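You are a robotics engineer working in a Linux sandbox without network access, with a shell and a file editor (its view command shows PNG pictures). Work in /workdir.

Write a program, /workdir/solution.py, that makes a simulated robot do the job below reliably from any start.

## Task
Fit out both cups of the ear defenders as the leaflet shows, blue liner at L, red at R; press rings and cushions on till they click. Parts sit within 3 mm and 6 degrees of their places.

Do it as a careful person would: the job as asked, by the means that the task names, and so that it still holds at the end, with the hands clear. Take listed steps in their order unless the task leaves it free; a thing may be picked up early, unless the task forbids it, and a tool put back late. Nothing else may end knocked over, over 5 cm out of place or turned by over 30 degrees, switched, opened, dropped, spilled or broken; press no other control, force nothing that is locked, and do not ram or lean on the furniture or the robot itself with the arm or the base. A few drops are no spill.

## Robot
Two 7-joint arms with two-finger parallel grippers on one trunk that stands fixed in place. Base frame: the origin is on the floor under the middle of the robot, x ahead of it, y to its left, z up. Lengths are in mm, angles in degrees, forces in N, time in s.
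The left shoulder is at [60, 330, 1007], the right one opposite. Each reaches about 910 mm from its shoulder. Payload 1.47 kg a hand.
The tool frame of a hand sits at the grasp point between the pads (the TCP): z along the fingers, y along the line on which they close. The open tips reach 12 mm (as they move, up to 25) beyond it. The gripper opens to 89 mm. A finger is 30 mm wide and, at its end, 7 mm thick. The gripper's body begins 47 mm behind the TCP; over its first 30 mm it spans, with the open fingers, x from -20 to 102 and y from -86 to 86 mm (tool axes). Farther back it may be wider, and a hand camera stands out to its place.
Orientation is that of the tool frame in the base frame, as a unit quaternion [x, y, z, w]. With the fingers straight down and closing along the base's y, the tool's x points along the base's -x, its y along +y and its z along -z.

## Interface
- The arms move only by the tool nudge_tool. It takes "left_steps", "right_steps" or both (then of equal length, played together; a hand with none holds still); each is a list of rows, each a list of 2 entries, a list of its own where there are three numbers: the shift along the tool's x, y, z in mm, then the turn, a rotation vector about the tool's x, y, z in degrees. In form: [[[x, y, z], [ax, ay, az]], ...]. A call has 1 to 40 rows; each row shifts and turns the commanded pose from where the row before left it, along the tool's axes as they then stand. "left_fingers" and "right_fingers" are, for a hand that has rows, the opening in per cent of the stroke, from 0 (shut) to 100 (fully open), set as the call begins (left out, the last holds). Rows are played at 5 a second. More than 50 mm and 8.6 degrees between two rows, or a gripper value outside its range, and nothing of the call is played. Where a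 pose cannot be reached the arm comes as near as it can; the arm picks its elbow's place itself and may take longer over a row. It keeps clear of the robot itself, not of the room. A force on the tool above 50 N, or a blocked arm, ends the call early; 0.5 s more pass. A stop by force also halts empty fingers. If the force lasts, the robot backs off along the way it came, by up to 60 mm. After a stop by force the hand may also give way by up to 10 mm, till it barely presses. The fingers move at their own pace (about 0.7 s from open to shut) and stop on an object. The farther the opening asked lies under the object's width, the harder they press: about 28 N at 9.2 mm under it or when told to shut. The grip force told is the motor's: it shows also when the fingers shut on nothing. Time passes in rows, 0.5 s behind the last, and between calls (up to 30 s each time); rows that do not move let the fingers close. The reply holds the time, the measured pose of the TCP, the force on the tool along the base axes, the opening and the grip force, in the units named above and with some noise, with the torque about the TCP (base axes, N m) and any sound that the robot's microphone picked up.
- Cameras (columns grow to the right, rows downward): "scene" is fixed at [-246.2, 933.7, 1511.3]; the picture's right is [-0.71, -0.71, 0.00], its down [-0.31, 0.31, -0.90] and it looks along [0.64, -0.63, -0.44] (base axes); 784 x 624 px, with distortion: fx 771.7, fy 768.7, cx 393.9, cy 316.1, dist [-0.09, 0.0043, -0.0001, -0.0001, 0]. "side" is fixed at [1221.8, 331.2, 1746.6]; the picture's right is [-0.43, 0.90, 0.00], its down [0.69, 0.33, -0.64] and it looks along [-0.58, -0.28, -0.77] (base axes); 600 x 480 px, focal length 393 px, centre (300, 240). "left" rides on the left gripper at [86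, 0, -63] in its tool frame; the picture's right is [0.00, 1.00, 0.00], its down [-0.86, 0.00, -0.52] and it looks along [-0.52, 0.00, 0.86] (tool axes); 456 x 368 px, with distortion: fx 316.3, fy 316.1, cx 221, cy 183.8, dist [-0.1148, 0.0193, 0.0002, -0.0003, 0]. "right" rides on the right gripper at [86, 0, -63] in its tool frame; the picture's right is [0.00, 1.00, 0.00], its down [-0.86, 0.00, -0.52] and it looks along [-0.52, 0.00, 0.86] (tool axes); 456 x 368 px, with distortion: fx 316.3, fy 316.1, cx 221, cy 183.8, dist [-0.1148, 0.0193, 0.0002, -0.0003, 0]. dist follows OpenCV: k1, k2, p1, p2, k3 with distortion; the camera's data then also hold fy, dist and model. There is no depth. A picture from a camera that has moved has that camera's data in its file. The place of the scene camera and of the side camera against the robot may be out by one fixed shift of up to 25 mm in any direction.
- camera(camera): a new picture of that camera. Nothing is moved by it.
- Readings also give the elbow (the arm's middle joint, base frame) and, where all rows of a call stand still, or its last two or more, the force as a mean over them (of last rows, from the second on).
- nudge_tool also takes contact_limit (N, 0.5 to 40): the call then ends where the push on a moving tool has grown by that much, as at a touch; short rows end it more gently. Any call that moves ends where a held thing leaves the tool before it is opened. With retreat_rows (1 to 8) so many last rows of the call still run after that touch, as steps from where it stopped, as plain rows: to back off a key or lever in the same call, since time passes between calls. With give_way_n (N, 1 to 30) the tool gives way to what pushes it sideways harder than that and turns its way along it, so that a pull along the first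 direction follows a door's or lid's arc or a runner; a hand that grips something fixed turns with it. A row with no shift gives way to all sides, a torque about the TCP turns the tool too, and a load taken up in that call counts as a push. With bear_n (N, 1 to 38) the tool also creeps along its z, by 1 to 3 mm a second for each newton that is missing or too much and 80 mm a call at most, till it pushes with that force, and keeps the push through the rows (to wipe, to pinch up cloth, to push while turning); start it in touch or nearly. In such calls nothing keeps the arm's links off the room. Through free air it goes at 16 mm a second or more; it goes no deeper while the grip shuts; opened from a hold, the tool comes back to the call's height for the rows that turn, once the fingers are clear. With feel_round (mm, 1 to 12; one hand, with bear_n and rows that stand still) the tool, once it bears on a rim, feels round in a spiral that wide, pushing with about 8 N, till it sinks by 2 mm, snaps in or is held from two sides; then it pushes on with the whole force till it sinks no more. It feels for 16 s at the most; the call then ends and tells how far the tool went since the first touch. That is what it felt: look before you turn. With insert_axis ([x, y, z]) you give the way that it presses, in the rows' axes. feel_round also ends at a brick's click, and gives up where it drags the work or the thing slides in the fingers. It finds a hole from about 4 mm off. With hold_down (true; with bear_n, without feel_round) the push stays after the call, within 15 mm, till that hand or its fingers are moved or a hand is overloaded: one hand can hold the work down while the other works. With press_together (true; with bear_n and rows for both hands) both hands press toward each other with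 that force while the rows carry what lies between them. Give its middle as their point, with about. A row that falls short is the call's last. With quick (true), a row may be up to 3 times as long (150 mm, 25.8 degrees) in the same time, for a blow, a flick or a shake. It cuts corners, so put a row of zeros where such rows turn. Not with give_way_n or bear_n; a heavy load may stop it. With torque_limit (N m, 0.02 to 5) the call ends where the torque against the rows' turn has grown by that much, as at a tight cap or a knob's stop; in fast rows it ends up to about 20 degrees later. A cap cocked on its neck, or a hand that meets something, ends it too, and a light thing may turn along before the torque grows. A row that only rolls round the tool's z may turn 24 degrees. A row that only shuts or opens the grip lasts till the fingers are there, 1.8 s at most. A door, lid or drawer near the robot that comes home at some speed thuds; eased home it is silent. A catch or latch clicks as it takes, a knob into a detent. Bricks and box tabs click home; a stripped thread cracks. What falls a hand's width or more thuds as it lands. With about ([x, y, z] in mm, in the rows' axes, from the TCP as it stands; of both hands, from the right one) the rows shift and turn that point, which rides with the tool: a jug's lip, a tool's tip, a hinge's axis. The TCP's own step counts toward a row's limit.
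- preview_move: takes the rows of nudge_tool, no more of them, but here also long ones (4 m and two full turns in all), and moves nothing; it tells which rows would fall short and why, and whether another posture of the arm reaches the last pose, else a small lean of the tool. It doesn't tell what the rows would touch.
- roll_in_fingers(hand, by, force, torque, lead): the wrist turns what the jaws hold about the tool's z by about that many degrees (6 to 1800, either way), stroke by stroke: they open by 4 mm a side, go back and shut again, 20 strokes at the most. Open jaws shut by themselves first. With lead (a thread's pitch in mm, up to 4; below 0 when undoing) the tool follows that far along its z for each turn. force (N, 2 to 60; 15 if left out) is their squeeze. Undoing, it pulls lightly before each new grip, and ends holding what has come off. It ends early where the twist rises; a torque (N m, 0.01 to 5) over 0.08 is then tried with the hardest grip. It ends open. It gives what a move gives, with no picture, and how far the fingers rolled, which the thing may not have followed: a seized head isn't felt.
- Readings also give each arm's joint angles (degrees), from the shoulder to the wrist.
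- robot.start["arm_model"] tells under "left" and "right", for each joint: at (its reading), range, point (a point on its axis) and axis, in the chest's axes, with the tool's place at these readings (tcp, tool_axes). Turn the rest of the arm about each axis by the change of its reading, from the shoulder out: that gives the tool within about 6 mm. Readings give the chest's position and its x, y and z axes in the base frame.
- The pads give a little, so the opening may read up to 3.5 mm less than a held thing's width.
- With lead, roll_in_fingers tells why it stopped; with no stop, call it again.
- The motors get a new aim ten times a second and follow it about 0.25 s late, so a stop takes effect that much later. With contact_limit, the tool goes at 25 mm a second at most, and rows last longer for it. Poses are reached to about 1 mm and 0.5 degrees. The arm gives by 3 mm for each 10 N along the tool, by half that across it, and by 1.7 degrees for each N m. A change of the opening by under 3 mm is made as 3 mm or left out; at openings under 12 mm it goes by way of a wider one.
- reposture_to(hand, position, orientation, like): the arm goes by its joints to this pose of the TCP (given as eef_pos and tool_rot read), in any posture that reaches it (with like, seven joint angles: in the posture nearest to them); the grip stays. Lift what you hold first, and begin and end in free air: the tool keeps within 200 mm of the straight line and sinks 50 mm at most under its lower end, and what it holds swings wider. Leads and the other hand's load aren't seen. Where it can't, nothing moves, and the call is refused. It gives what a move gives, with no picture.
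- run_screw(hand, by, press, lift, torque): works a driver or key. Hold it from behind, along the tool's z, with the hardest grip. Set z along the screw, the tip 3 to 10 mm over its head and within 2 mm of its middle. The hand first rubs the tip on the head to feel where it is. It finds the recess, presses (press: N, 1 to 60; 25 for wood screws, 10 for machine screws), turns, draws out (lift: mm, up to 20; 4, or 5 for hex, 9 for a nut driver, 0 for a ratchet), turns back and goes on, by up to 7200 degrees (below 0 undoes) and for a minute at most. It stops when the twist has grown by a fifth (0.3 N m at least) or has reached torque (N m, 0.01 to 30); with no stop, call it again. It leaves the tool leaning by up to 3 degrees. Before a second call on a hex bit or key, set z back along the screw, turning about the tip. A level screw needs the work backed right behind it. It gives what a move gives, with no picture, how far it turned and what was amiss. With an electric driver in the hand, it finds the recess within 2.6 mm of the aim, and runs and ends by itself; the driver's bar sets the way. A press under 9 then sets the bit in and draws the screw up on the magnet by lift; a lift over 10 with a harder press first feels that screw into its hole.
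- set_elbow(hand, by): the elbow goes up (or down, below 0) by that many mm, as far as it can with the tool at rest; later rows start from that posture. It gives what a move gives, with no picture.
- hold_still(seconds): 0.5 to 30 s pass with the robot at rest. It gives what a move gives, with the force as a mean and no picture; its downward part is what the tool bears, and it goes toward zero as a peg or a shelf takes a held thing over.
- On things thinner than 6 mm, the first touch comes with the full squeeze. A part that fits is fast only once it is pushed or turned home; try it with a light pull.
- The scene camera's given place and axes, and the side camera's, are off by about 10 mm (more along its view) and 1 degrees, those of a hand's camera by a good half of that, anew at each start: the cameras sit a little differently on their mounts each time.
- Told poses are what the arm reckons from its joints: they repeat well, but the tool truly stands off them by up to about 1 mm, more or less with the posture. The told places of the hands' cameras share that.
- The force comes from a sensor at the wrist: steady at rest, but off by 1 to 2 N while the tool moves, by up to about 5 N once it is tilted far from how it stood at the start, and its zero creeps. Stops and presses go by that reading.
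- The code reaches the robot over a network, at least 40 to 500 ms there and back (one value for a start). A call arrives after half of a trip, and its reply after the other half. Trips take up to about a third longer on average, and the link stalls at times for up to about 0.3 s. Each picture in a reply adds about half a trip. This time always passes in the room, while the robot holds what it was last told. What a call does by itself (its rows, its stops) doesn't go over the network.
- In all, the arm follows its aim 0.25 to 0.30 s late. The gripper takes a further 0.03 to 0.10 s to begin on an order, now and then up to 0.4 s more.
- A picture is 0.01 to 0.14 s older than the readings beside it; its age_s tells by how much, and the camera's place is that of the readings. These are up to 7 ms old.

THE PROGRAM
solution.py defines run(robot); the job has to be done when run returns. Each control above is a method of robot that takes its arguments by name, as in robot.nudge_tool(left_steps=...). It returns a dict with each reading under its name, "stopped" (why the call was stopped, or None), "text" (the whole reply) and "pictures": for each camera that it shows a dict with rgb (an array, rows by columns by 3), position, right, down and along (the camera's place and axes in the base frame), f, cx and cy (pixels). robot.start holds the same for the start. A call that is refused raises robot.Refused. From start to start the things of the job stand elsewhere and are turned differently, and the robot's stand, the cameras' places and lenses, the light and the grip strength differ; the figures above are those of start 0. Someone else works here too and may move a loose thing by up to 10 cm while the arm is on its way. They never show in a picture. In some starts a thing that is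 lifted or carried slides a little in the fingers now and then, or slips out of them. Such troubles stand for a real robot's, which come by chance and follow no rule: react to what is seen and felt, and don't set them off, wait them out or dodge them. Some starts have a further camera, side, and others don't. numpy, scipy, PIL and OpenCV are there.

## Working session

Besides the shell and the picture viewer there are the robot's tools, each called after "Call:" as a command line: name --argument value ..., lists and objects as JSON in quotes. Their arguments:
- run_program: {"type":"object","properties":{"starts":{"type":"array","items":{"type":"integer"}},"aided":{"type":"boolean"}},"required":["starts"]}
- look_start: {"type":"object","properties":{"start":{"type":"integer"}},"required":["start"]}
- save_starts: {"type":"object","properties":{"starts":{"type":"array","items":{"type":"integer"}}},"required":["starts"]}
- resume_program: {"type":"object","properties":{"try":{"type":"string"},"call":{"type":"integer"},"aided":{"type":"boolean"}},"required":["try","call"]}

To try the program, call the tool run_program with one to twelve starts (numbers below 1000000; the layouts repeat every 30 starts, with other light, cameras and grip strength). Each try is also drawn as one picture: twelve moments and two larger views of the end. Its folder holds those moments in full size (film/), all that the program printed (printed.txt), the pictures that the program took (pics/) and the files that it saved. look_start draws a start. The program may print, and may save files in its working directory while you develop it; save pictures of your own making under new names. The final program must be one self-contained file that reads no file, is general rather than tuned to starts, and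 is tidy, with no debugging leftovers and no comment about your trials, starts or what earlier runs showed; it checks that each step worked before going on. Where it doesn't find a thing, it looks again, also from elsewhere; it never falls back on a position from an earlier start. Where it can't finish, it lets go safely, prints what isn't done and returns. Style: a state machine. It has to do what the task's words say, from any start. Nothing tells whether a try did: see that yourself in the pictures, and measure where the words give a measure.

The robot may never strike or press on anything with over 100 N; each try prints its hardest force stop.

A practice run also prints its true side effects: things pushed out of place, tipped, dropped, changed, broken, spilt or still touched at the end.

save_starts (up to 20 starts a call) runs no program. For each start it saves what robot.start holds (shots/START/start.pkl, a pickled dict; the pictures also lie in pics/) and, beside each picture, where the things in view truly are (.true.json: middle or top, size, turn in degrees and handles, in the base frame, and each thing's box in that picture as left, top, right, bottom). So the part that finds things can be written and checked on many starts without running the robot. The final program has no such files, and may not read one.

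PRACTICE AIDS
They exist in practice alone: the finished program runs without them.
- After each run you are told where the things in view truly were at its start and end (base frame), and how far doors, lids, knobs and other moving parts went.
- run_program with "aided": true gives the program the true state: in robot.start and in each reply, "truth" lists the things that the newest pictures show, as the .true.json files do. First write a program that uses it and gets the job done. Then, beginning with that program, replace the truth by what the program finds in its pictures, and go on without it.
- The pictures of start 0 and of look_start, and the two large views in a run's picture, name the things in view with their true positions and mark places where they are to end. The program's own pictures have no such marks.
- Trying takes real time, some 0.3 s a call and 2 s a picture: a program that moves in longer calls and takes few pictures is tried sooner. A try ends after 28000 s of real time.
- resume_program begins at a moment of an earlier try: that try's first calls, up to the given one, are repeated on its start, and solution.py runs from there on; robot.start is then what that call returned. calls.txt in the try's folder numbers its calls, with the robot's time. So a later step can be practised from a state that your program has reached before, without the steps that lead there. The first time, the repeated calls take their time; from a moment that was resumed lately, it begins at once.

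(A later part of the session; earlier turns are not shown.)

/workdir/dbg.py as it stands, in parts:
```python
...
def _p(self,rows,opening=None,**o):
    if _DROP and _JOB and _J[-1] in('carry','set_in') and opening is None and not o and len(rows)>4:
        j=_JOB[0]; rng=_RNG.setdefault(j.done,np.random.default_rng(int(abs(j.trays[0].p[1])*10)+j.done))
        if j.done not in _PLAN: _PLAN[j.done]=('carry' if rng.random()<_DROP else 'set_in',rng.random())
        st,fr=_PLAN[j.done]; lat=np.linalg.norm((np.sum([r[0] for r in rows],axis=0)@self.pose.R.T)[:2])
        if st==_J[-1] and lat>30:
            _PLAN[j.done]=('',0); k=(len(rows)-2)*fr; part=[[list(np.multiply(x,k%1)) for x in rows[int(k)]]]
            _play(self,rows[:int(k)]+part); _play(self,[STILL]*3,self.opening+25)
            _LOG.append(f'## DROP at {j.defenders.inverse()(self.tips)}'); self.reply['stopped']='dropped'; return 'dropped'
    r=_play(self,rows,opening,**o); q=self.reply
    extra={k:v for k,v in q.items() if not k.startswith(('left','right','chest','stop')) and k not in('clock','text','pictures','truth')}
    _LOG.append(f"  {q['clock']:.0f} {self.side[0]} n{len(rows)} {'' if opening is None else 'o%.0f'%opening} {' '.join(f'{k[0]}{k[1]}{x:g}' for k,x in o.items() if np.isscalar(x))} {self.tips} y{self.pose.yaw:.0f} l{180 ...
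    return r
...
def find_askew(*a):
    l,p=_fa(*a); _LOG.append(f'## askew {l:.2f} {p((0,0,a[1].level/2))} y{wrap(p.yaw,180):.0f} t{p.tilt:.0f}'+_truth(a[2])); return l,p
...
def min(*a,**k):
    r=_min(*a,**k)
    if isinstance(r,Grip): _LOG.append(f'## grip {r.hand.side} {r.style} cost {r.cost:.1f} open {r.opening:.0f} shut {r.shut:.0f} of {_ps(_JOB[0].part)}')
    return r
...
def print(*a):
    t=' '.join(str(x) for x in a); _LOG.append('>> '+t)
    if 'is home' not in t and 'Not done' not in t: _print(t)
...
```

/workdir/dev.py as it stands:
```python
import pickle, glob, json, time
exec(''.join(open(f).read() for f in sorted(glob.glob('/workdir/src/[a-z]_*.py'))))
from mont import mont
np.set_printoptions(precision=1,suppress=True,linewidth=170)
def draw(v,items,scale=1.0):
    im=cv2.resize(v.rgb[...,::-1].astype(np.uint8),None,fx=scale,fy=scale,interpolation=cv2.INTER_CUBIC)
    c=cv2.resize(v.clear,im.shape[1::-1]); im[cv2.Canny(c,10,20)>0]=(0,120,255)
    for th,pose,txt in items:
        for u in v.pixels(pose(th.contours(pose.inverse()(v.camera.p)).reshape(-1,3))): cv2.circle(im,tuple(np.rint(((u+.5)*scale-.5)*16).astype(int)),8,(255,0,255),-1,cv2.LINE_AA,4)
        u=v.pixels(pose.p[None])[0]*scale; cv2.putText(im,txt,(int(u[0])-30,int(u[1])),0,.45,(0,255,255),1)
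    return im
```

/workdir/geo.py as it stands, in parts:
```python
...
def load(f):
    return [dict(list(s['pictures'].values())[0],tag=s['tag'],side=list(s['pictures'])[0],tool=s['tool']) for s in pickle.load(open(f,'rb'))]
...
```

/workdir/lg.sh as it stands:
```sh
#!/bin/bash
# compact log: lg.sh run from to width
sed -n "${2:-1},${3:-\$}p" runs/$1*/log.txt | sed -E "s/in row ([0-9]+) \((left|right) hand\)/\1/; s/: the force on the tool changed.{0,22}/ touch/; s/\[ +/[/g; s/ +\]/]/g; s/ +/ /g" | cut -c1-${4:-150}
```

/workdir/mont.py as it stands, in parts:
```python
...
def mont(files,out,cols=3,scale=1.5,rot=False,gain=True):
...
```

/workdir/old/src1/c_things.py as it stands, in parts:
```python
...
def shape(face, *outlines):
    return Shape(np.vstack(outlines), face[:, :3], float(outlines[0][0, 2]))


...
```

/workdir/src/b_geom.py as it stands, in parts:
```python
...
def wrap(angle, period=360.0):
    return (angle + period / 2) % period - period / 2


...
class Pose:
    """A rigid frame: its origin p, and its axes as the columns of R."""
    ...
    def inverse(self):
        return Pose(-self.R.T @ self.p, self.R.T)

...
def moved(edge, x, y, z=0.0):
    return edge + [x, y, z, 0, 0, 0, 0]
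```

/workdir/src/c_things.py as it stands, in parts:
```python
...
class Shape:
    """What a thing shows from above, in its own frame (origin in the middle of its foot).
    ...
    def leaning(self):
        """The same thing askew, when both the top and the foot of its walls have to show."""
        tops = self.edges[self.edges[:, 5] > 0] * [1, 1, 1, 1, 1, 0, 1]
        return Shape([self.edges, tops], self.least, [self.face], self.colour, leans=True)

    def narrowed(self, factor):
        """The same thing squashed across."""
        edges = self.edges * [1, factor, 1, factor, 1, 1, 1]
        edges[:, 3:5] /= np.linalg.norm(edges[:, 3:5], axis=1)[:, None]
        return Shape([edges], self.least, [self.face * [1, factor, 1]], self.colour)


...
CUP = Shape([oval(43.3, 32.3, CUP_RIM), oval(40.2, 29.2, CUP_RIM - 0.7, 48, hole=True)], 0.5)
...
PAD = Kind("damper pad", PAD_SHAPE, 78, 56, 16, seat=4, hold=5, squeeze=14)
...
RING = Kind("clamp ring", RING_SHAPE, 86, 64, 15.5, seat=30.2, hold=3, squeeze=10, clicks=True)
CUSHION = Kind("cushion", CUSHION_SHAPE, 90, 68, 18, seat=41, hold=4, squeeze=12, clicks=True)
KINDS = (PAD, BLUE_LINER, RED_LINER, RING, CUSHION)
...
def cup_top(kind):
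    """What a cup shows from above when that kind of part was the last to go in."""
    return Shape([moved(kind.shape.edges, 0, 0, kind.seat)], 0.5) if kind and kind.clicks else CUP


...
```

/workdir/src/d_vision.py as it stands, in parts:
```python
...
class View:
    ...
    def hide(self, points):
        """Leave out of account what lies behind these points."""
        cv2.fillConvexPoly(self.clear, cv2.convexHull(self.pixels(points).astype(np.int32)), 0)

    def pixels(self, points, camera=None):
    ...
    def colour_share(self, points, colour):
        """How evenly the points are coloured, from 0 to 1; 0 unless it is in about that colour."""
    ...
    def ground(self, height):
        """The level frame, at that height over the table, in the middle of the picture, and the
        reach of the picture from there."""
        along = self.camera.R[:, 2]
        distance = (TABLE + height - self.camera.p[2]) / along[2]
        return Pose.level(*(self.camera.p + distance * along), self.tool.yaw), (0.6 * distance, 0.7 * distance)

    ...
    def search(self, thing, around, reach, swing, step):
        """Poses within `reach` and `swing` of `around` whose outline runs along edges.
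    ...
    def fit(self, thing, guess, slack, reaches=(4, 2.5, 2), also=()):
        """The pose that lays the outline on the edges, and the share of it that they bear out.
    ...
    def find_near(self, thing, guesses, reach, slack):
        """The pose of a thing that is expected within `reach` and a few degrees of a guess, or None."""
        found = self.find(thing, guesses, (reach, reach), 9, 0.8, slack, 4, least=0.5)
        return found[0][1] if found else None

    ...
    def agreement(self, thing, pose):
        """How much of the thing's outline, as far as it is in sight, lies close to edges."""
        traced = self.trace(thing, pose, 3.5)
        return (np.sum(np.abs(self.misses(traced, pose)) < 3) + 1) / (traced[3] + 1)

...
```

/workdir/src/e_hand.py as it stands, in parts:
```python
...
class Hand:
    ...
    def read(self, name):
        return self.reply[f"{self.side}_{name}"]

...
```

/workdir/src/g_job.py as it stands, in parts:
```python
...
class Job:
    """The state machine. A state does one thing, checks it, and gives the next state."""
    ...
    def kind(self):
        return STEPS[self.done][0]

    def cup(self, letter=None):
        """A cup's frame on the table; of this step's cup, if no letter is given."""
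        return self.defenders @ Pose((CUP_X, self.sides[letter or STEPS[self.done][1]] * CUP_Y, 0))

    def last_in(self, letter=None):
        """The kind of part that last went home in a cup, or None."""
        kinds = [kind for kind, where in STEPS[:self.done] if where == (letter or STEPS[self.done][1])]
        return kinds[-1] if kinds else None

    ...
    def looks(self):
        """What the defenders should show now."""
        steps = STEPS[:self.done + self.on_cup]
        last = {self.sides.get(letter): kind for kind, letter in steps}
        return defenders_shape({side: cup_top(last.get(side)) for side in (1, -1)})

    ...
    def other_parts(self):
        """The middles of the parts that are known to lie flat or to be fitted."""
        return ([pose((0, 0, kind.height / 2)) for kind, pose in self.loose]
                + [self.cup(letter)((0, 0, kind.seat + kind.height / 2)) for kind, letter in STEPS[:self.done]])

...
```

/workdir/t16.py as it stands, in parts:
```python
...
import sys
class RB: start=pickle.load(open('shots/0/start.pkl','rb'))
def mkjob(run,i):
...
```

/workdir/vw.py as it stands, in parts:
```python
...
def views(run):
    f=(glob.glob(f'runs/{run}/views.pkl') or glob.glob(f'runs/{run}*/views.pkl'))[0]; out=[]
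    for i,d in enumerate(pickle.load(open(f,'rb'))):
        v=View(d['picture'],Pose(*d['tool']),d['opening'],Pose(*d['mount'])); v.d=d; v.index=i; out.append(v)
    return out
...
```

```bash
cd /workdir && f(){ n=$(grep -n "picture $2\$" runs/019_start$1/log.txt | cut -d: -f1); ./lg.sh 019_start$1 $((n-$3)) $((n+$4)) 175; echo; }; f 42 41 7 6; f 47 41 7 4; f 48 59 7 4; f 48 69 7 4; f 46 47 3 22; python3 vw.py 019_start42 "[40,41,45]" 3 1.0; cp view/a.png view/b.png; cat vw.py
```

```text
## near m0.85 [699.4 -124.1 754.] y5.1 t0.0 d [0.1 -0.3 0.] [0. 0. 0.]
 314 r n3 [691. -124.7 777.8] y5 l20 op74.7 g0.2 F[0 0 0] j[26 40 -9 98 1 24 15] e-237 
 317 r n9 co3 [690. -124.5 759.8] y5 l20 op74.7 g0.0 F[0 0 0] j[26 41 -8 98 1 22 14] e-235 
 319 r n3 o54 [691. -124.5 756.9] y5 l20 op63.9 g25.7 F[0 0 0] j[26 41 -8 98 1 22 14] e-235 
== 4 carry
 321 r n6 [690.6 -124.7 798.] y6 l20 op63.9 g25.9 F[0 0 0] j[26 37 -8 97 0 27 14] e-242 
 325 r n18 [576.8 121. 796.7] y4 l20 op63.9 g25.5 F[0 0 0] j[55 43 -14 86 -6 36 45] e-143 
 picture 41
## conf same 0.95 0.95 0.95
## near m-1.00 None
== 4 put_down
## free place [591.1 210. 750.]
 328 r n7 [583.2 210.4 798.9] y-0 l20 op63.9 g25.5 F[0 0 0] j[56 62 -14 53 -4 54 53] e-103 
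 332 r n14 co3 [582.8 209.9 753.] y-0 l20 op63.9 g25.8 F[0 0 0] j[56 65 -14 54 -4 49 54] e-99 

## near m0.98 [752.5 -135.1 754.] y1.5 t0.0 d [-0.1 0.1 0.] [0. 0. -0.]
 308 r n3 [743.6 -135.8 778.2] y2 l20 op74.2 g0.0 F[0 0 0] j[19 48 -3 82 -5 31 19] e-250 
 311 r n9 co3 [743.9 -134.9 759.7] y2 l20 op74.2 g0.1 F[0 0 0] j[20 50 -4 82 -5 29 20] e-247 
 312 r n3 o54 [744.8 -134.7 757.1] y1 l20 op64.0 g24.1 F[0 0 0] j[20 50 -4 82 -5 29 21] e-246 
== 4 carry
 314 r n6 [744.7 -135. 797.7] y1 l20 op64.0 g23.9 F[0 0 -1] j[20 46 -4 82 -5 33 20] e-250 
 318 r n16 [608.8 94.2 798.6] y19 l20 op64.0 g23.8 F[0 0 0] j[39 42 0 87 -12 33 28] e-183 
 picture 41
## conf same 0.71 0.69 0.69
== 4 put_down
## free place [749.4 -133.7 754.]
 323 r n16 [742.3 -133.3 798.9] y-0 l20 op64.0 g23.7 F[0 0 -1] j[20 45 -4 82 -6 34 22] e-249 

## near m0.33 [643.5 -298.7 754.] y1.8 t0.0 d [-0.4 -0. 0.] [0. 0. 0.1]
 437 r n3 [632.7 -299.1 784.5] y2 l25 op78.5 g0.0 F[0 0 0] j[15 25 -10 125 18 6 -12] e-295 
 440 r n10 co3 [633.2 -299.1 762.9] y2 l25 op78.5 g0.1 F[0 0 0] j[13 28 -8 125 19 3 -13] e-295 
 442 r n3 o56 [635.5 -299.3 758.6] y2 l25 op58.3 g6.7 F[0 0 0] j[13 28 -8 125 19 3 -13] e-295 
== 6 carry
 444 r n7 [635. -298.6 808.7] y2 l25 op58.3 g6.6 F[0 0 -1] j[18 21 -14 125 15 10 -10] e-294 
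 449 r n19 [645.5 50.7 810.4] y-10 l25 op58.3 g6.7 F[0 0 -1] j[62 48 -34 84 8 37 46] e-126 
 picture 59
## conf None 0.42 0.47 -
== 6 part_lost
== 6 put_down
## free place [654.5 169.7 754.]

## near m0.31 [649.8 -394.6 754.] y6.1 t0.0 d [-0.3 0.2 0.] [0. 0. 0.2]
 530 r n3 [639.9 -396.2 784.4] y6 l20 op78.8 g0.0 F[0 0 0] j[-2 27 -4 118 19 17 -28] e-340 
 533 r n9 co3 [640.2 -396.1 763.4] y6 l20 op78.8 g0.1 F[0 0 0] j[-4 29 -2 118 21 14 -31] e-345 
 535 r n3 o56 [642.2 -395.6 759.9] y6 l20 op58.3 g6.7 F[0 -1 3] j[-4 29 -2 118 21 14 -31] e-345 
== 7 carry
 537 r n7 [642.1 -395.6 809.1] y6 l20 op58.0 g6.8 F[0 0 0] j[-2 23 -5 118 18 21 -28] e-340 
 542 r n17 [626.4 -80.2 809.8] y-10 l20 op58.0 g6.5 F[0 0 0] j[45 30 -21 107 -4 28 42] e-208 
 picture 69
## conf None 0.49 0.44 -
== 7 part_lost
== 7 put_down
## free place [639.5 -178.3 750.]

== 4 check
 321 r n3 [693.9 54.3 821.] y-10 l20 op74.0 g0.0 F[0 0 -1] j[37 55 -4 61 -13 51 51] e-173 
 323 r n4 o89 [662.4 58.4 871.1] y-10 l20 op88.8 g0.1 F[0 0 0] j[39 46 -5 69 -14 52 53] e-178 
 picture 47
## near m0.10 [657.7 -9.5 750.] y-5.4 t0.0 d [5.5 -3.4 0.] [0. 0. 4.2]
## conf [-0.9 1.3 1.7] [2.6 3.2 -4.1] 0.83 1.00
== 4 press
 325 r n4 o46 [703.3 52.8 820.6] y-6 l20 op45.6 g0.0 F[-1 0 0] j[35 55 -3 59 -12 51 46] e-176 
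 326 r n5 co4 [703.7 52.3 807.1] y-6 l20 op45.6 g0.0 F[0 0 0] j[35 56 -3 59 -12 50 46] e-175 
 329 r n16 co3 [704.2 52.9 794.4] y-6 l20 op46.0 g0.0 F[0 0 0] j[35 58 -4 59 -13 49 47] e-174 STOP 9 touch
 331 r n12 be31 [708.1 55.9 794.1] y-6 l21 op47.5 g1.3 F[0 0 1] j[35 57 -4 60 -13 46 47] e-174 STOP 6: the force on the tool passed its limit at 50 
 332 r n4 [708.1 56.1 819.2] y-6 l21 op46.0 g0.0 F[0 0 0] j[35 56 -3 59 -12 49 46] e-176 STOP 3: the held thing left the tool; the commanded 
== 4 check
 333 r n4 o89 [661.8 53.9 870.6] y-5 l20 op88.8 g0.1 F[0 0 -1] j[38 44 -4 72 -13 50 48] e-185 
 picture 48
## near m0.15 [661. -5.5 750.] y-6.0 t0.0 d [2.9 4.3 0.] [0. 0. -0.7]
## conf same 0.88 1.00
== 4 press
 335 r n4 o46 [707.8 56.1 821.1] y-6 l20 op46.4 g0.1 F[0 0 0] j[36 57 -4 56 -12 52 46] e-174 
 337 r n6 co4 [707.8 55.7 802.7] y-6 l20 op46.4 g0.1 F[0 0 -1] j[36 58 -4 57 -12 50 46] e-172 
 339 r n14 co3 [708.4 56. 794.3] y-6 l20 op46.4 g0.4 F[0 0 1] j[36 59 -4 57 -12 49 47] e-172 STOP 8 touch
 344 r n12 be35 [714.9 60.5 791.2] y-6 l21 op42.0 g4.8 F[-2 0 4] j[36 60 -5 55 -13 49 48] e-168 STOP 12: the arm was blocked; the commanded pose is {'heard': 'snap'}
 345 r n4 [714.7 60. 819.5] y-6 l22 op46.8 g0.0 F[0 0 -1] j[36 58 -4 55 -12 50 47] e-171 
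== 4 check
 346 r n4 o89 [666.4 57.9 871.5] y-6 l20 op88.8 g0.0 F[0 0 0] j[38 46 -4 68 -13 51 48] e-180 
 picture 49

from dev import *
import sys
def views(run):
    f=(glob.glob(f'runs/{run}/views.pkl') or glob.glob(f'runs/{run}*/views.pkl'))[0]; out=[]
    for i,d in enumerate(pickle.load(open(f,'rb'))):
        v=View(d['picture'],Pose(*d['tool']),d['opening'],Pose(*d['mount'])); v.d=d; v.index=i; out.append(v)
    return out
if __name__=='__main__':
    V=views(sys.argv[1]); ids=[i for i in eval(sys.argv[2]) if i<len(V)]; ims=[]
    for i in ids:
        im=V[i].rgb[...,::-1].astype(np.uint8).copy(); cv2.putText(im,str(i),(5,25),0,.9,(0,255,255),2); ims.append(im)
    mont(ims,'view/a.png',int(sys.argv[3]) if len(sys.argv)>3 else 5,float(sys.argv[4]) if len(sys.argv)>4 else .7)
def calviews(s,run='006'):
    V=views(f'{run}_start{s}')
    for v in V: v.set_mount(Pose(*pickle.load(open(f'runs/{run}_start{s}/mount_{v.d["side"]}.pkl','rb'))))
    return V
def top(v,F,z,half=(130,120),step=.35,grid=20):
    pix,xs,ys=v.plan(F@Pose((0,0,z)),half,step); im=v.read(v.rgb,pix,cv2.INTER_CUBIC)[::-1,::-1,::-1].clip(0,255).astype(np.uint8).copy()
    to=lambda x,y:(int(round((ys[-1]-y)/step)),int(round((xs[-1]-x)/step)))
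    if grid:
      for x in range(-200,201,grid):
        for y in range(-200,201,grid): cv2.circle(im,to(x,y),1,(255,255,0) if x and y else (0,0,255),-1)
    return im,to
```

View /workdir/view/b.png

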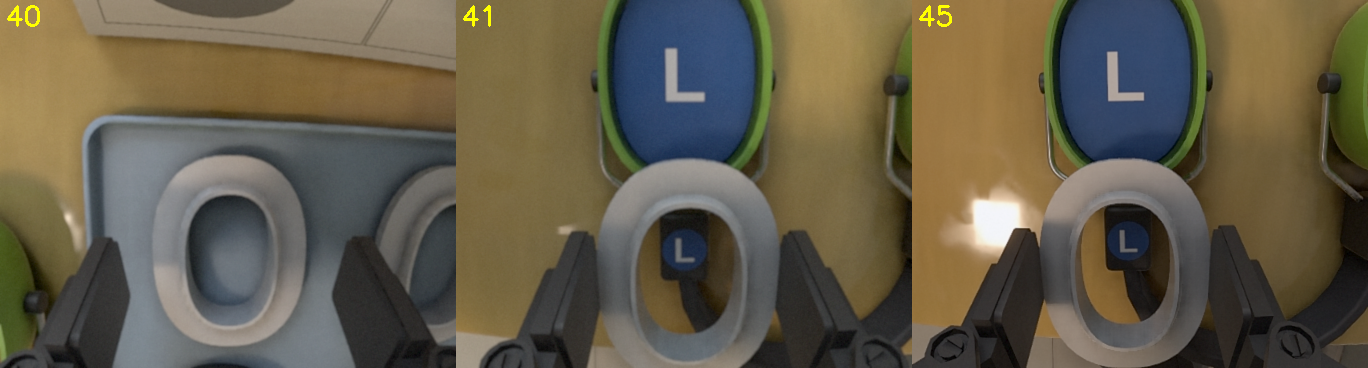

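```bash
cd /workdir && f(){ n=$(grep -n "picture $2\$" runs/019_start$1/log.txt | cut -d: -f1); ./lg.sh 019_start$1 $((n-$3)) $((n+$4)) 175; echo; }; f 46 45 3 14; grep -E "near m" runs/019_start46/log.txt | cut -c1-100 | sed -n 1,12p >/dev/null; cat > t20.py <<'EOF'
from vw import *
import sys
def mk(V,i):
    class R: 
        start=pickle.load(open('shots/0/start.pkl','rb')); Refused=RuntimeError
    job=Job(R); j=V[i].d['job']; P=lambda t: None if t is None else Pose(*t)
    job.done,job.on_cup,job.sides=j['done'],j['on_cup'],j['sides']
    job.defenders,job.part,job.in_hand=P(j['defenders']),P(j['part']),P(j['in_hand'])
    job.trays=[P(t) for t in j['trays']]; job.loose=[(KINDS[k],P(p)) for k,p in j.get('loose',[])]
    return job
if __name__=='__main__':
    V=views(sys.argv[1]); ims=[]
    for i in eval(sys.argv[2]):
        v=V[i]; job=mk(V,i); nxt=mk(V,min(i+1,len(V)-1)); items=[(job.looks(),nxt.defenders,'')]
        if job.in_hand: items.append((job.kind.shape if job.kind is RING else job.kind.shape.narrowed(v.opening/job.kind.width),v.tool@job.in_hand,''))
        im=draw(v,items,float(sys.argv[4])); cv2.putText(im,str(i),(5,25),0,.9,(0,255,255),2); ims.append(im)
    mont(ims,'view/a.png',int(sys.argv[3]),1)
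EOF
python3 t20.py 019_start46 "[43,45,46,47,48,49]" 3 1.15
```

```text
== 4 carry
 308 r n6 [694.9 -215.1 797.9] y0 l20 op64.0 g26.4 F[0 0 0] j[10 33 1 103 -9 24 18] e-294 
 312 r n18 [623.7 61.2 798.2] y-6 l20 op64.0 g26.4 F[0 0 0] j[41 43 -5 84 -16 39 56] e-176 
 picture 45
## conf same 0.83 0.83 0.84
## near m0.17 [703.4 53.2 750.] y-9.6 t0.0 d [-3.7 1.1 0.] [0. 0. -3.]
== 4 set_in
 315 r n8 [695.2 54.9 793.4] y-9 l20 op64.0 g26.7 F[0 0 0] j[37 57 -5 61 -13 48 52] e-170 
 picture 46
## conf same 0.81 0.81 0.81
 317 r n6 co3 [695.4 54.7 788.5] y-10 l20 op64.0 g26.7 F[1 0 2] j[37 57 -5 61 -13 48 52] e-169 
 318 r n3 o74 [694. 54.8 789.7] y-10 l20 op74.0 g0.1 F[0 0 0] j[37 57 -5 61 -13 48 52] e-169 
 320 r n5 [694.5 54.4 809.7] y-10 l20 op74.0 g0.0 F[0 0 0] j[37 56 -5 61 -13 50 51] e-171 
== 4 check
 321 r n3 [693.9 54.3 821.] y-10 l20 op74.0 g0.0 F[0 0 -1] j[37 55 -4 61 -13 51 51] e-173 
 323 r n4 o89 [662.4 58.4 871.1] y-10 l20 op88.8 g0.1 F[0 0 0] j[39 46 -5 69 -14 52 53] e-178 
 picture 47
## near m0.10 [657.7 -9.5 750.] y-5.4 t0.0 d [5.5 -3.4 0.] [0. 0. 4.2]
```

View /workdir/view/a.png

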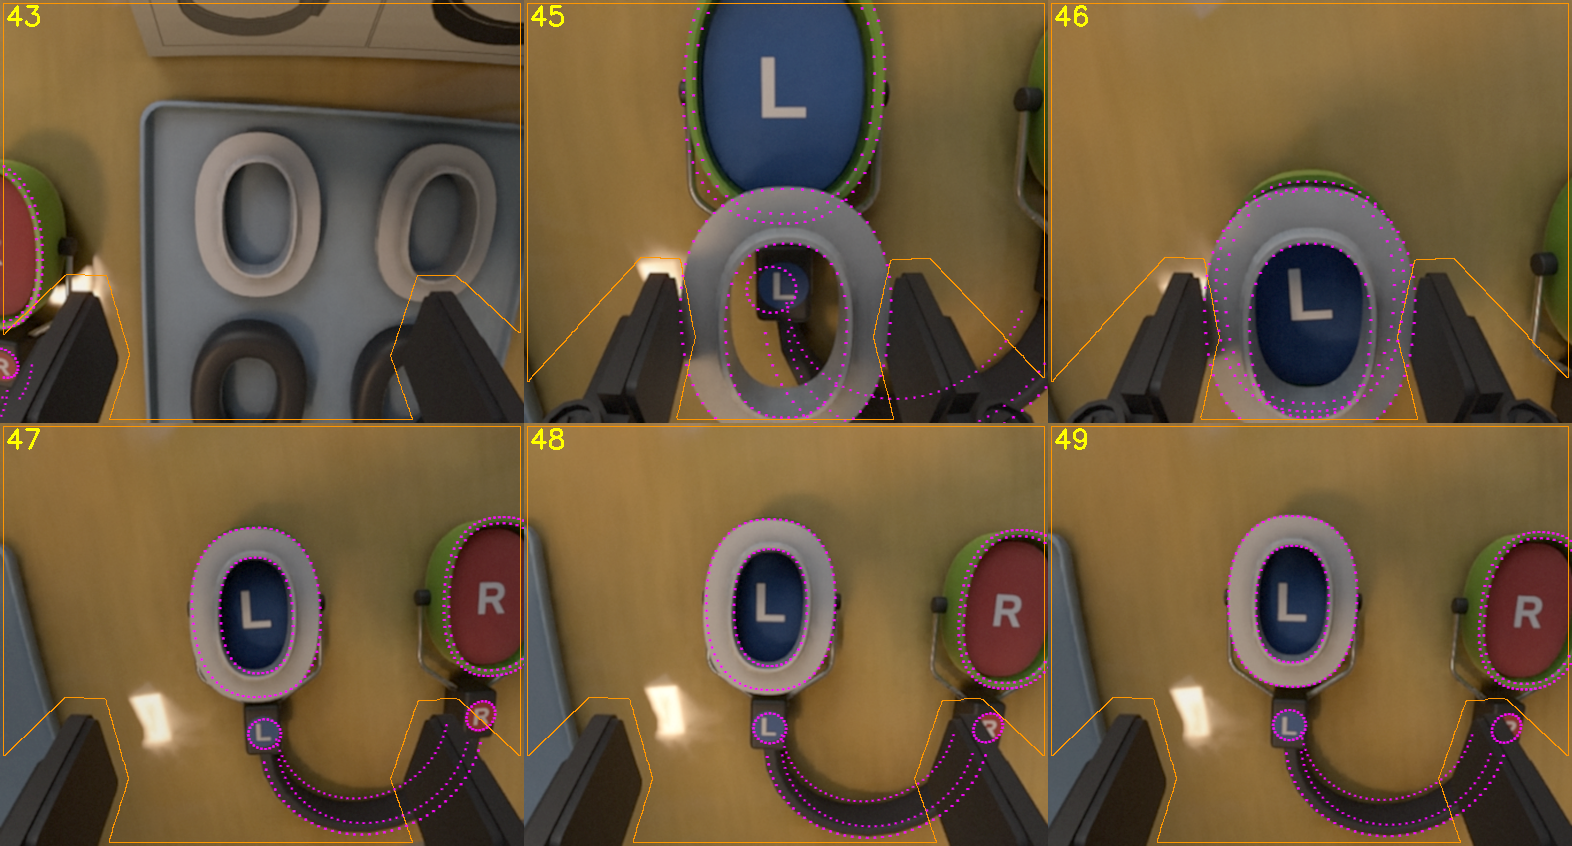

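```bash
cd /workdir && python3 - <<'EOF'
import re
for s in range(42,50):
    L=open(f'runs/019_start{s}/log.txt').read().split('\n'); st=None; out=[]
    for l in L:
        if l.startswith('=='): st=l.split()[1:]; first=True
        if st and st[1] in('carry',) and l.startswith('## near'):
            m=re.search(r'near m(\S+).* d \[(.*?)\] \[(.*?)\]',l)
            out.append(f"{st[0]}:"+('None' if not m else f"m{m[1][1:]}({' '.join(m[2].split()[:2])} {m[3].split()[2]})"))
    print(s,' '.join(out))
print()
for s in range(42,50):
    L=open(f'runs/019_start{s}/log.txt').read().split('\n'); st=None; out=[]
    for l in L:
        if l.startswith('=='): prev=st; st=l.split()[1:]
        if st and st[1] in('check',) and prev[1]=='set_in' and l.startswith('## near'):
            m=re.search(r'near m(\S+).* d \[(.*?)\] \[(.*?)\]',l)
            out.append(f"{st[0]}:"+('None' if not m else f"m{m[1][1:]}({' '.join(m[2].split()[:2])} {m[3].split()[2]})"))
    print(s,' '.join(out))
EOF
python3 t20.py 019_start48 "[59,62,69,72]" 4 0.9; cp view/a.png view/b.png;  python3 t20.py 019_start45 "[61,62,63,64,66,67,68,69]" 4 0.9
```

```text
42 0:m.59(1.5 -0.2 0.3) 1:m.58(0.8 0.2 0.8) 2:m.55(-0.2 -1.1 -0.1) 3:m.60(1.5 0.3 1.) 4:None 4:m.53(0.7 -1.4 0.6) 5:m.07(2.1 1.7 -0.1) 6:m.85(0.6 0.2 0.7) 7:m.88(-0. 0. 0.2)
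43 0:m.47(1. 0.4 0.3) 1:m.81(0.4 0. 0.2) 2:m.54(0.3 0.1 0.4) 3:m.49(0.9 0.1 0.3) 4:m.27(-0.2 -2.5 -0.9) 5:m.54(0.6 0.1 1.) 6:m.90(0.5 0.2 -1.4) 7:m.92(0.3 -0.2 0.5)
44 0:m.51(0.6 0.9 0.1) 1:m.57(0.3 0.2 0.1) 2:m.35(0.7 0.1 0.2) 3:m.48(0.1 0.2 0.) 4:m.20(0.4 -1. 0.4) 5:m.27(1.1 0.1 0.7) 6:m.00(-0.1 -0.1 0.2) 7:m.91(-0. -0.2 0.2)
45 0:m.55(0.7 -1.1 0.2) 1:m.50(0.9 -0.3 0.2) 2:m.52(0.1 -0.4 0.4) 3:m.70(0.9 -0.3 0.1) 4:m.49(-0.8 0.9 -0.5) 5:m.15(0.5 -0.1 0.6) 6:m.91(0.2 0.2 -0.6) 7:m.95(0.2 0.3 0.2) 7:None 7:m.78(0.8 -0.1 0.2)
46 0:m.71(1.7 -0.6 0.2) 1:m.61(0.8 0.1 0.8) 2:m.44(0.4 0. 0.9) 3:m.52(1.1 0.3 0.6) 4:m.17(-3.7 1.1 -3.) 5:m.20(0.4 0.1 -0.2) 6:m.92(0.8 -0.3 -0.) 7:m.80(-0.4 0.1 -0.6)
47 0:m.70(1.5 -0.1 0.4) 1:m.76(1.2 0. 0.) 2:m.62(-0.1 -0.2 -0.1) 3:m.64(1.5 0.1 0.2) 4:m.35(1.1 -0.6 -0.3) 5:m.39(0.7 -0.2 0.3) 6:m.00(0.6 -0.1 0.) 7:m.92(-0.5 -0.7 -0.2)
48 0:m.76(1.4 0. 0.1) 1:m.61(0.6 0.2 0.3) 2:m.70(0.8 -0.1 -0.4) 3:m.66(0.6 0.3 0.3) 4:m.47(0.8 -0.6 0.1) 5:m.47(0.7 0.5 0.4) 6:m.78(0. 1. 0.5) 7:m.82(-0.2 0. -0.)
49 0:m.72(1.3 -0.3 0.2) 1:m.76(0.3 0.3 0.2) 2:m.58(1.4 0.3 0.5) 3:m.55(0.5 -0. 0.3) 4:m.23(-0.4 0.3 0.5) 5:m.50(0.9 1. 1.) 6:m.89(0.3 0.6 0.2) 7:m.89(-0.1 -0.2 0.3)

42 0:m.42(-1.1 0.2 -0.2) 1:m.60(0.4 1. -1.1) 2:m.46(-0.5 0.3 0.3) 3:m.55(0.1 1.1 -1.2) 4:m.40(-1.6 1.2 -1.1) 5:m.25(-1.6 -0.5 0.4) 6:m.52(-1.6 0.7 -0.6) 7:m.44(0.6 -0. 0.2)
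43 0:m.42(-0.8 -0. -0.3) 1:m.58(-0.1 0.6 -0.2) 2:m.32(-1.2 0.1 -0.3) 3:m.35(-0.4 0.6 -0.4) 4:m.51(0.4 -0.4 1.1) 5:m.53(0.1 0.8 -1.3) 6:m.59(1.1 -1.1 1.8) 7:m.57(0.2 1.2 -0.5)
44 0:m.30(-0.6 -0.2 0.1) 1:m.38(-0.5 -0. -0.) 2:m.26(-0.8 -0.1 -0.1) 3:m.35(-0.7 0.5 -0.2) 4:m.39(-1.4 0.3 -0.4) 5:m.44(-0.4 0.6 -0.7) 6:m.69(-0.4 0. -0.1) 7:m.52(-0.3 0. -0.5)
45 0:m.48(-1.5 0.1 -0.5) 1:m.50(-0.2 0.7 -0.4) 2:m.43(-1.1 0.3 -0.3) 3:m.49(-0.5 0.6 -0.3) 4:m.36(0.9 -1.3 1.1) 5:m.37(0.6 0.1 -0.5) 6:m.39(0.5 -0.1 0.7) 7:m.41(-0.4 0.2 -0.)
46 0:m.46(-1.2 0.2 -0.3) 1:m.49(0.2 0.7 -1.1) 2:m.47(-1.9 0.2 -0.8) 3:m.58(-0.2 0.5 -0.8) 4:m.10(5.5 -3.4 4.2) 5:m.46(-0.7 0.1 0.2) 6:m.59(-0.2 -0. 0.1) 7:m.47(-0.6 -0.6 0.6)
47 0:m.46(-1.6 0.4 -0.6) 1:m.64(-0.7 0.4 -0.2) 2:m.48(-0.4 -0.2 0.4) 3:m.48(-0.5 0.8 -0.4) 4:m.54(1.2 -0.4 1.5) 5:m.50(-0.7 0.4 -0.4) 6:m.71(-0.1 -0.2 0.) 7:m.51(0.1 0.4 0.1)
48 0:m.53(-0.9 -0.2 -0.) 1:m.47(-0.6 0.7 -0.5) 2:m.45(-0.3 -0.5 0.6) 3:m.46(-0.3 0.6 -0.4) 4:m.51(-0.9 -0.3 -0.3) 5:m.66(0. 0.3 -0.3) 6:m.37(-1. 0.2 -0.2) 7:m.34(-0.9 -0.5 -0.2)
49 0:m.29(-0.3 0. -0.2) 1:m.65(-0.1 0.5 -0.4) 2:m.46(-1.6 0.1 -0.5) 3:m.51(-0.6 0.7 -0.3) 4:m.65(-1.6 -0.4 -0.2) 5:m.60(0.8 0.3 -0.8) 6:m.50(-0.8 -1.3 -0.1) 7:m.42(0.3 0.3 -0.4)
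```

View /workdir/view/b.png

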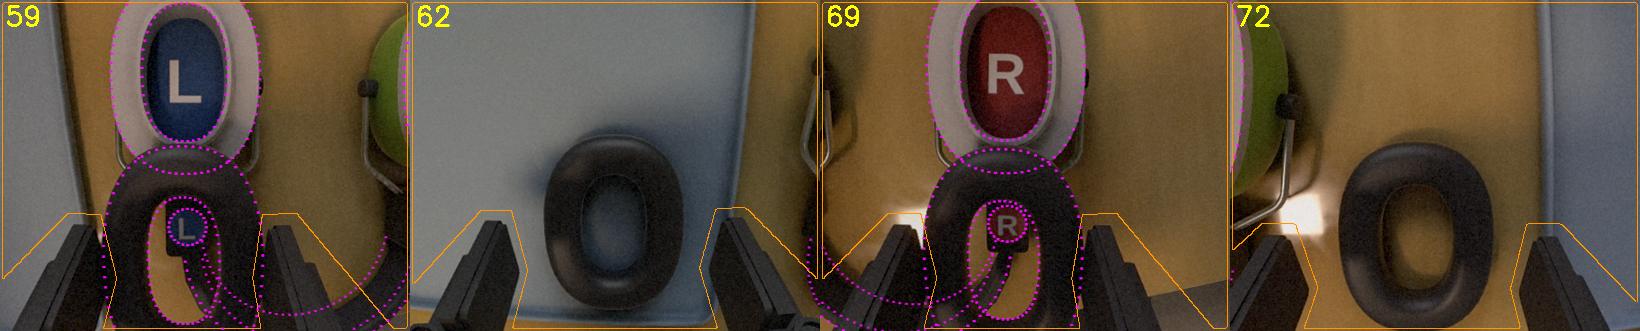

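View /workdir/view/a.png

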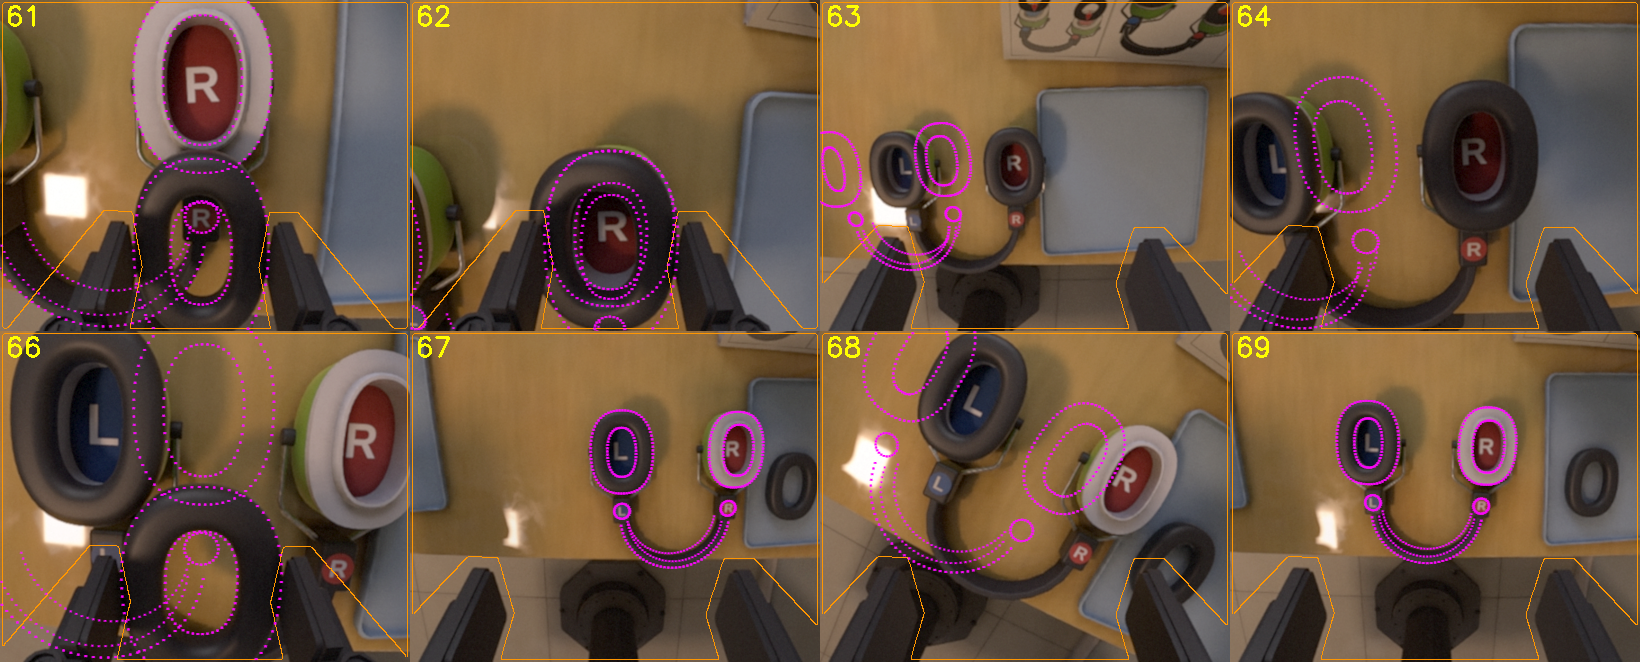

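```bash
cd /workdir && f(){ n=$(grep -n "picture $2\$" runs/019_start$1/log.txt | cut -d: -f1); ./lg.sh 019_start$1 $((n-$3)) $((n+$4)) 175; echo; }; f 45 62 12 12; f 49 27 6 3;  f 46 17 6 3; python3 t20.py 019_start49 "[27,28,29,30,42,43,45,46]" 4 0.9
```

```text
 417 r n10 co3 [635.8 -285.7 763.4] y6 l20 op78.9 g0.0 F[0 0 0] j[6 28 -2 120 6 12 -7] e-311 
 419 r n3 o56 [638. -285.3 759.4] y6 l20 op58.0 g7.5 F[0 0 2] j[6 28 -1 120 6 12 -7] e-311 
== 7 carry
 421 r n7 [637.9 -285.9 808.8] y6 l20 op58.0 g6.8 F[0 0 0] j[8 22 -3 120 4 19 -5] e-312 
 425 r n14 [632. -47.8 810.8] y4 l20 op58.0 g6.1 F[0 0 0] j[36 31 -9 104 -7 27 30] e-222 
 picture 61
## conf [3.2 0. 0.] [0. 0. 0.] 0.45 0.55 -
## near m0.95 [715.3 -41.3 750.] y4.7 t0.0 d [0.2 0.3 0.] [0. 0. 0.2]
== 7 set_in
 427 r n8 [706.7 -42.3 809.2] y4 l21 op56.4 g3.2 F[-1 -1 5] j[30 44 -7 84 -4 34 25] e-214 
 428 r n3 [707. -42.2 809.4] y5 l21 op56.8 g3.6 F[0 -1 8] j[30 44 -7 83 -4 34 24] e-214 
## GO FAILED [-3.3 -0.2 3.6] [-0.2 -0.5 0.2]
 picture 62
## conf None 0.42 0.41 -
== 7 part_lost
== 7 put_down
## free place [711.3 -183.1 754.]
 431 r n10 [701. -129.7 810.4] y2 l20 op55.7 g0.5 F[-1 0 1] j[24 37 -6 95 -2 29 19] e-249 STOP 6: the held thing left the tool; the commanded 
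## GO FAILED [-1.5 53.3 -0.8] [-1.4 -0.1 1.5]
== 7 part_lost
== 7 search_part
 432 r n3 [701.2 -129.9 819.7] y2 l20 op55.2 g0.1 F[0 0 0] j[24 36 -7 95 -3 30 19] e-249 
 434 r n8 o89 [700.4 -131.3 1005.8] y0 l20 op88.8 g0.0 F[0 0 0] j[24 26 -7 79 -4 55 20] e-263 
 picture 63
## stock trays [694 -267] [729 353]

 186 l n7 co3 [621.5 179.6 759.6] y-7 l20 op66.7 g0.0 F[0 0 1] j[11 29 4 119 -18 13 22] e292 
 187 l n3 o45 [622.7 179.4 756.1] y-7 l20 op45.6 g2.1 F[0 0 1] j[11 29 4 119 -18 13 22] e292 
== 2 carry
 189 l n6 [622.6 179.1 796.7] y-7 l20 op45.6 g1.6 F[0 -1 0] j[9 24 6 119 -15 18 20] e299 
 192 l n9 [614.1 37.3 797.7] y-8 l20 op44.9 g0.0 F[0 -1 0] j[25 30 3 106 -20 26 37] e244 STOP 8: the held thing left the tool; the commanded p 
## GO FAILED [0.4 -1.8 0.8] [0.2 0.1 -0.1]
 picture 27
## conf None 0.00 0.00 -
== 2 part_lost
== 2 search_part

 106 l n3 [704.4 258.2 782.2] y-3 l20 op66.8 g0.1 F[-1 0 0] j[16 36 -10 102 11 23 -4] e279 
 109 l n9 co3 [704. 258.2 763.] y-3 l21 op66.8 g0.0 F[0 0 1] j[16 38 -10 103 12 19 -5] e279 
 111 l n3 o42 [705.2 258.2 759.1] y-3 l21 op42.4 g6.2 F[0 0 0] j[16 38 -10 103 12 19 -5] e279 
== 0 carry
 112 l n6 [705.1 257.2 789.] y-4 l20 op42.0 g0.0 F[-1 0 0] j[16 35 -11 103 11 23 -4] e280 STOP 4: the held thing left the tool; the commanded p 
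 113 l n3 [705.2 257.7 799.8] y-4 l20 op42.0 g0.1 F[0 0 0] j[17 34 -11 103 10 24 -4] e281 
 picture 17
## conf [7.6 3.3 0.9] [-0.1 -1. -9.] 0.15 0.15 0.77
== 0 part_lost
== 0 search_part
```

View /workdir/view/a.png

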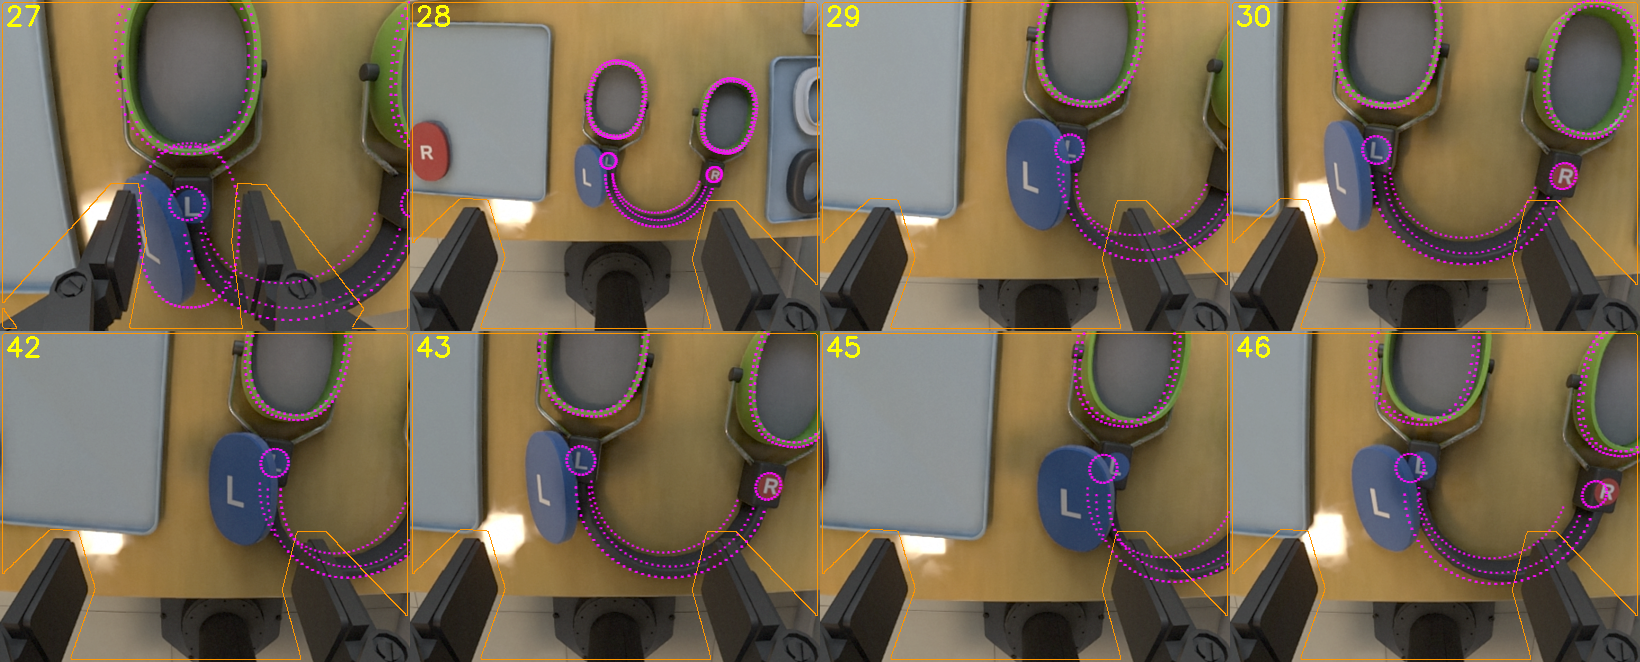

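```bash
cd /workdir && cat > t21.py <<'EOF'
from t20 import *
def top2(kind):
    if kind is None or kind is PAD or kind.clicks: return cup_top(kind)
    return Shape([CUP.edges,moved(kind.shape.edges*[1,1,1,1,1,0,1],0,0,kind.seat)],0.5)
res={}
for run in sys.argv[1:]:
    V=views(run)
    for i,v in enumerate(V):
        if v.d['state']!='carry' or i+3>=len(V) or V[i+1].d['state']!='set_in': continue
        k=next((k for k in range(i+1,i+5) if V[k].d['state']=='check'),None)
        if k is None: continue
        job=mk(V,i); ref=mk(V,k+1); ref.done=job.done; kind=job.kind; cup=job.cup(); rc=ref.cup()
        held=v.tool@mk(V,i+1).in_hand
        sh=kind.shape if kind is RING else kind.shape.narrowed(v.opening/kind.width)
        if kind is CUSHION: print(run,i,'agree %.2f colour %.2f'%(v.agreement(sh,held),v.colour_share(held(sh.face),sh.colour)),'grain %.2f'%v.grain)
        v.hide(held(kind.outline*[1.06,1.06,1]))
        s1,s2=cup_top(job.last_in()),top2(job.last_in())
        c={'prior':cup,'now':v.find_near(s1,[cup],12,(3,3,0,0,0,.3)),'tight':v.fit(s1,cup,(1,1,0,0,0,.3))[0],'now2':v.find_near(s2,[cup],12,(3,3,0,0,0,.3)),'tight2':v.fit(s2,cup,(1,1,0,0,0,.3))[0]}
        for n,p in c.items():
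            if p: d=rc.inverse()@p; res.setdefault((job.done//2,n),[]).append([*d.p[:2],d.yaw])
for k in sorted(res):
    a=np.array(res[k]); print(k,len(a),'mean',a.mean(0),'sd',a.std(0),'max',np.abs(a).max(0))
EOF
python3 t21.py 019_start4{2,3,4,5,6,7,8,9}
```

```text
019_start42 57 agree 0.98 colour 0.82 grain 0.06
019_start42 63 agree 0.93 colour 0.70 grain 0.07
019_start43 53 agree 0.96 colour 0.82 grain 0.06
019_start43 59 agree 0.99 colour 0.84 grain 0.07
019_start44 53 agree 0.94 colour 0.55 grain 0.11
019_start44 59 agree 0.95 colour 0.59 grain 0.11
019_start45 55 agree 0.95 colour 0.64 grain 0.06
019_start45 72 agree 0.99 colour 0.68 grain 0.07
019_start46 58 agree 0.98 colour 0.73 grain 0.05
019_start46 64 agree 1.00 colour 0.72 grain 0.06
019_start47 57 agree 0.96 colour 0.54 grain 0.05
019_start47 63 agree 1.00 colour 0.64 grain 0.05
019_start48 63 agree 1.00 colour 0.84 grain 0.11
019_start48 73 agree 1.00 colour 0.52 grain 0.12
019_start49 74 agree 0.95 colour 0.66 grain 0.08
019_start49 80 agree 0.98 colour 0.65 grain 0.08
(0, 'now') 16 mean [ 0.7 -0.1  0.4] sd [0.3 0.2 0.3] max [1.2 0.4 1.1]
(0, 'now2') 16 mean [ 0.7 -0.1  0.4] sd [0.3 0.2 0.3] max [1.2 0.4 1.1]
(0, 'prior') 16 mean [-0.2 -0.1  0.1] sd [0.5 0.5 0.1] max [1.2 1.4 0.3]
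(0, 'tight') 16 mean [ 0.6 -0.1  0.2] sd [0.4 0.2 0.5] max [1.2 0.4 1.1]
(0, 'tight2') 16 mean [ 0.6 -0.1  0.2] sd [0.4 0.2 0.5] max [1.2 0.4 1.1]
(1, 'now') 16 mean [ 0.9 -0.1  0.3] sd [0.2 0.3 0.4] max [1.4 0.6 1.2]
(1, 'now2') 16 mean [ 0.9 -0.1  0.3] sd [0.2 0.3 0.4] max [1.4 0.6 1.2]
(1, 'prior') 16 mean [ 0.3 -0.1  0. ] sd [0.4 0.4 0.2] max [1.1 0.6 0.3]
(1, 'tight') 16 mean [ 0.8 -0.1  0.2] sd [0.3 0.3 0.4] max [1.1 0.6 0.9]
(1, 'tight2') 16 mean [ 0.8 -0.1  0.2] sd [0.3 0.3 0.4] max [1.1 0.6 0.9]
(2, 'now') 16 mean [ 0.6  0.1 -0.2] sd [0.5 0.4 1.3] max [1.4 0.7 4.2]
(2, 'now2') 13 mean [ 0.8 -0.  -0.1] sd [0.9 0.2 0.9] max [2.8 0.4 1.9]
(2, 'prior') 16 mean [ 0.3  0.1 -0.2] sd [1.1 0.8 0.4] max [3.2 2.1 1.2]
(2, 'tight') 16 mean [ 0.8  0.  -0. ] sd [1.  1.  0.9] max [3.2 2.7 2. ]
(2, 'tight2') 16 mean [ 0.6 -0.1 -0.1] sd [1.2 0.8 0.8] max [2.7 2.3 2. ]
(3, 'now') 16 mean [ 0.4  0.  -0.1] sd [0.5 0.5 0.6] max [1.1 1.4 1.8]
(3, 'now2') 16 mean [ 0.4  0.  -0.1] sd [0.5 0.5 0.6] max [1.1 1.4 1.8]
(3, 'prior') 16 mean [ 0.2 -0.  -0.1] sd [0.5 0.5 0.2] max [1.3 1.  0.4]
(3, 'tight') 16 mean [ 0.4  0.  -0. ] sd [0.5 0.5 0.5] max [1.1 1.4 1.4]
(3, 'tight2') 16 mean [ 0.4  0.  -0. ] sd [0.5 0.5 0.5] max [1.1 1.4 1.4]
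```

```bash
cd /workdir && cat > t22.py <<'EOF'
from t20 import *
V=views(sys.argv[1]); ims=[]
for i in eval(sys.argv[2]):
    job=mk(V,i); vs=V[i:i+2]; 
    pts=[v.ground(25)[0].p for v in vs]; pt=(pts[0]+pts[1])/2
    t=time.time(); l,p=find_askew(vs,job.kind.shape,pt,job.other_parts()); sh=job.kind.shape.leaning()
    print(i,'%.2f'%l,p((0,0,sh.level/2)),round(wrap(p.yaw,180)),round(p.tilt),[round(v.colour_share(p(sh.face),sh.colour),2) for v in vs],'%.1fs'%(time.time()-t))
    for v in vs:
        im=draw(v,[(sh,p,'')],2.5); u=(v.pixels(p.p[None])[0]*2.5).astype(int); im=cv2.copyMakeBorder(im,250,250,250,250,0)
        ims.append(im[u[1]+250-210:u[1]+250+210,u[0]+250-150:u[0]+250+150])
mont(ims,'view/a.png',6,1)
EOF
python3 t22.py 019_start49 "[29,42,45]"
```

```text
29 0.48 [604.1  51.1 757.4] 25 70 [1.0, 0.0] 5.9s
42 0.54 [607.4  58.8 771.8] -3 45 [0.94, 0.0] 4.9s
45 0.74 [603.7  53.6 767.6] 6 27 [1.0, 0.0] 4.5s
```

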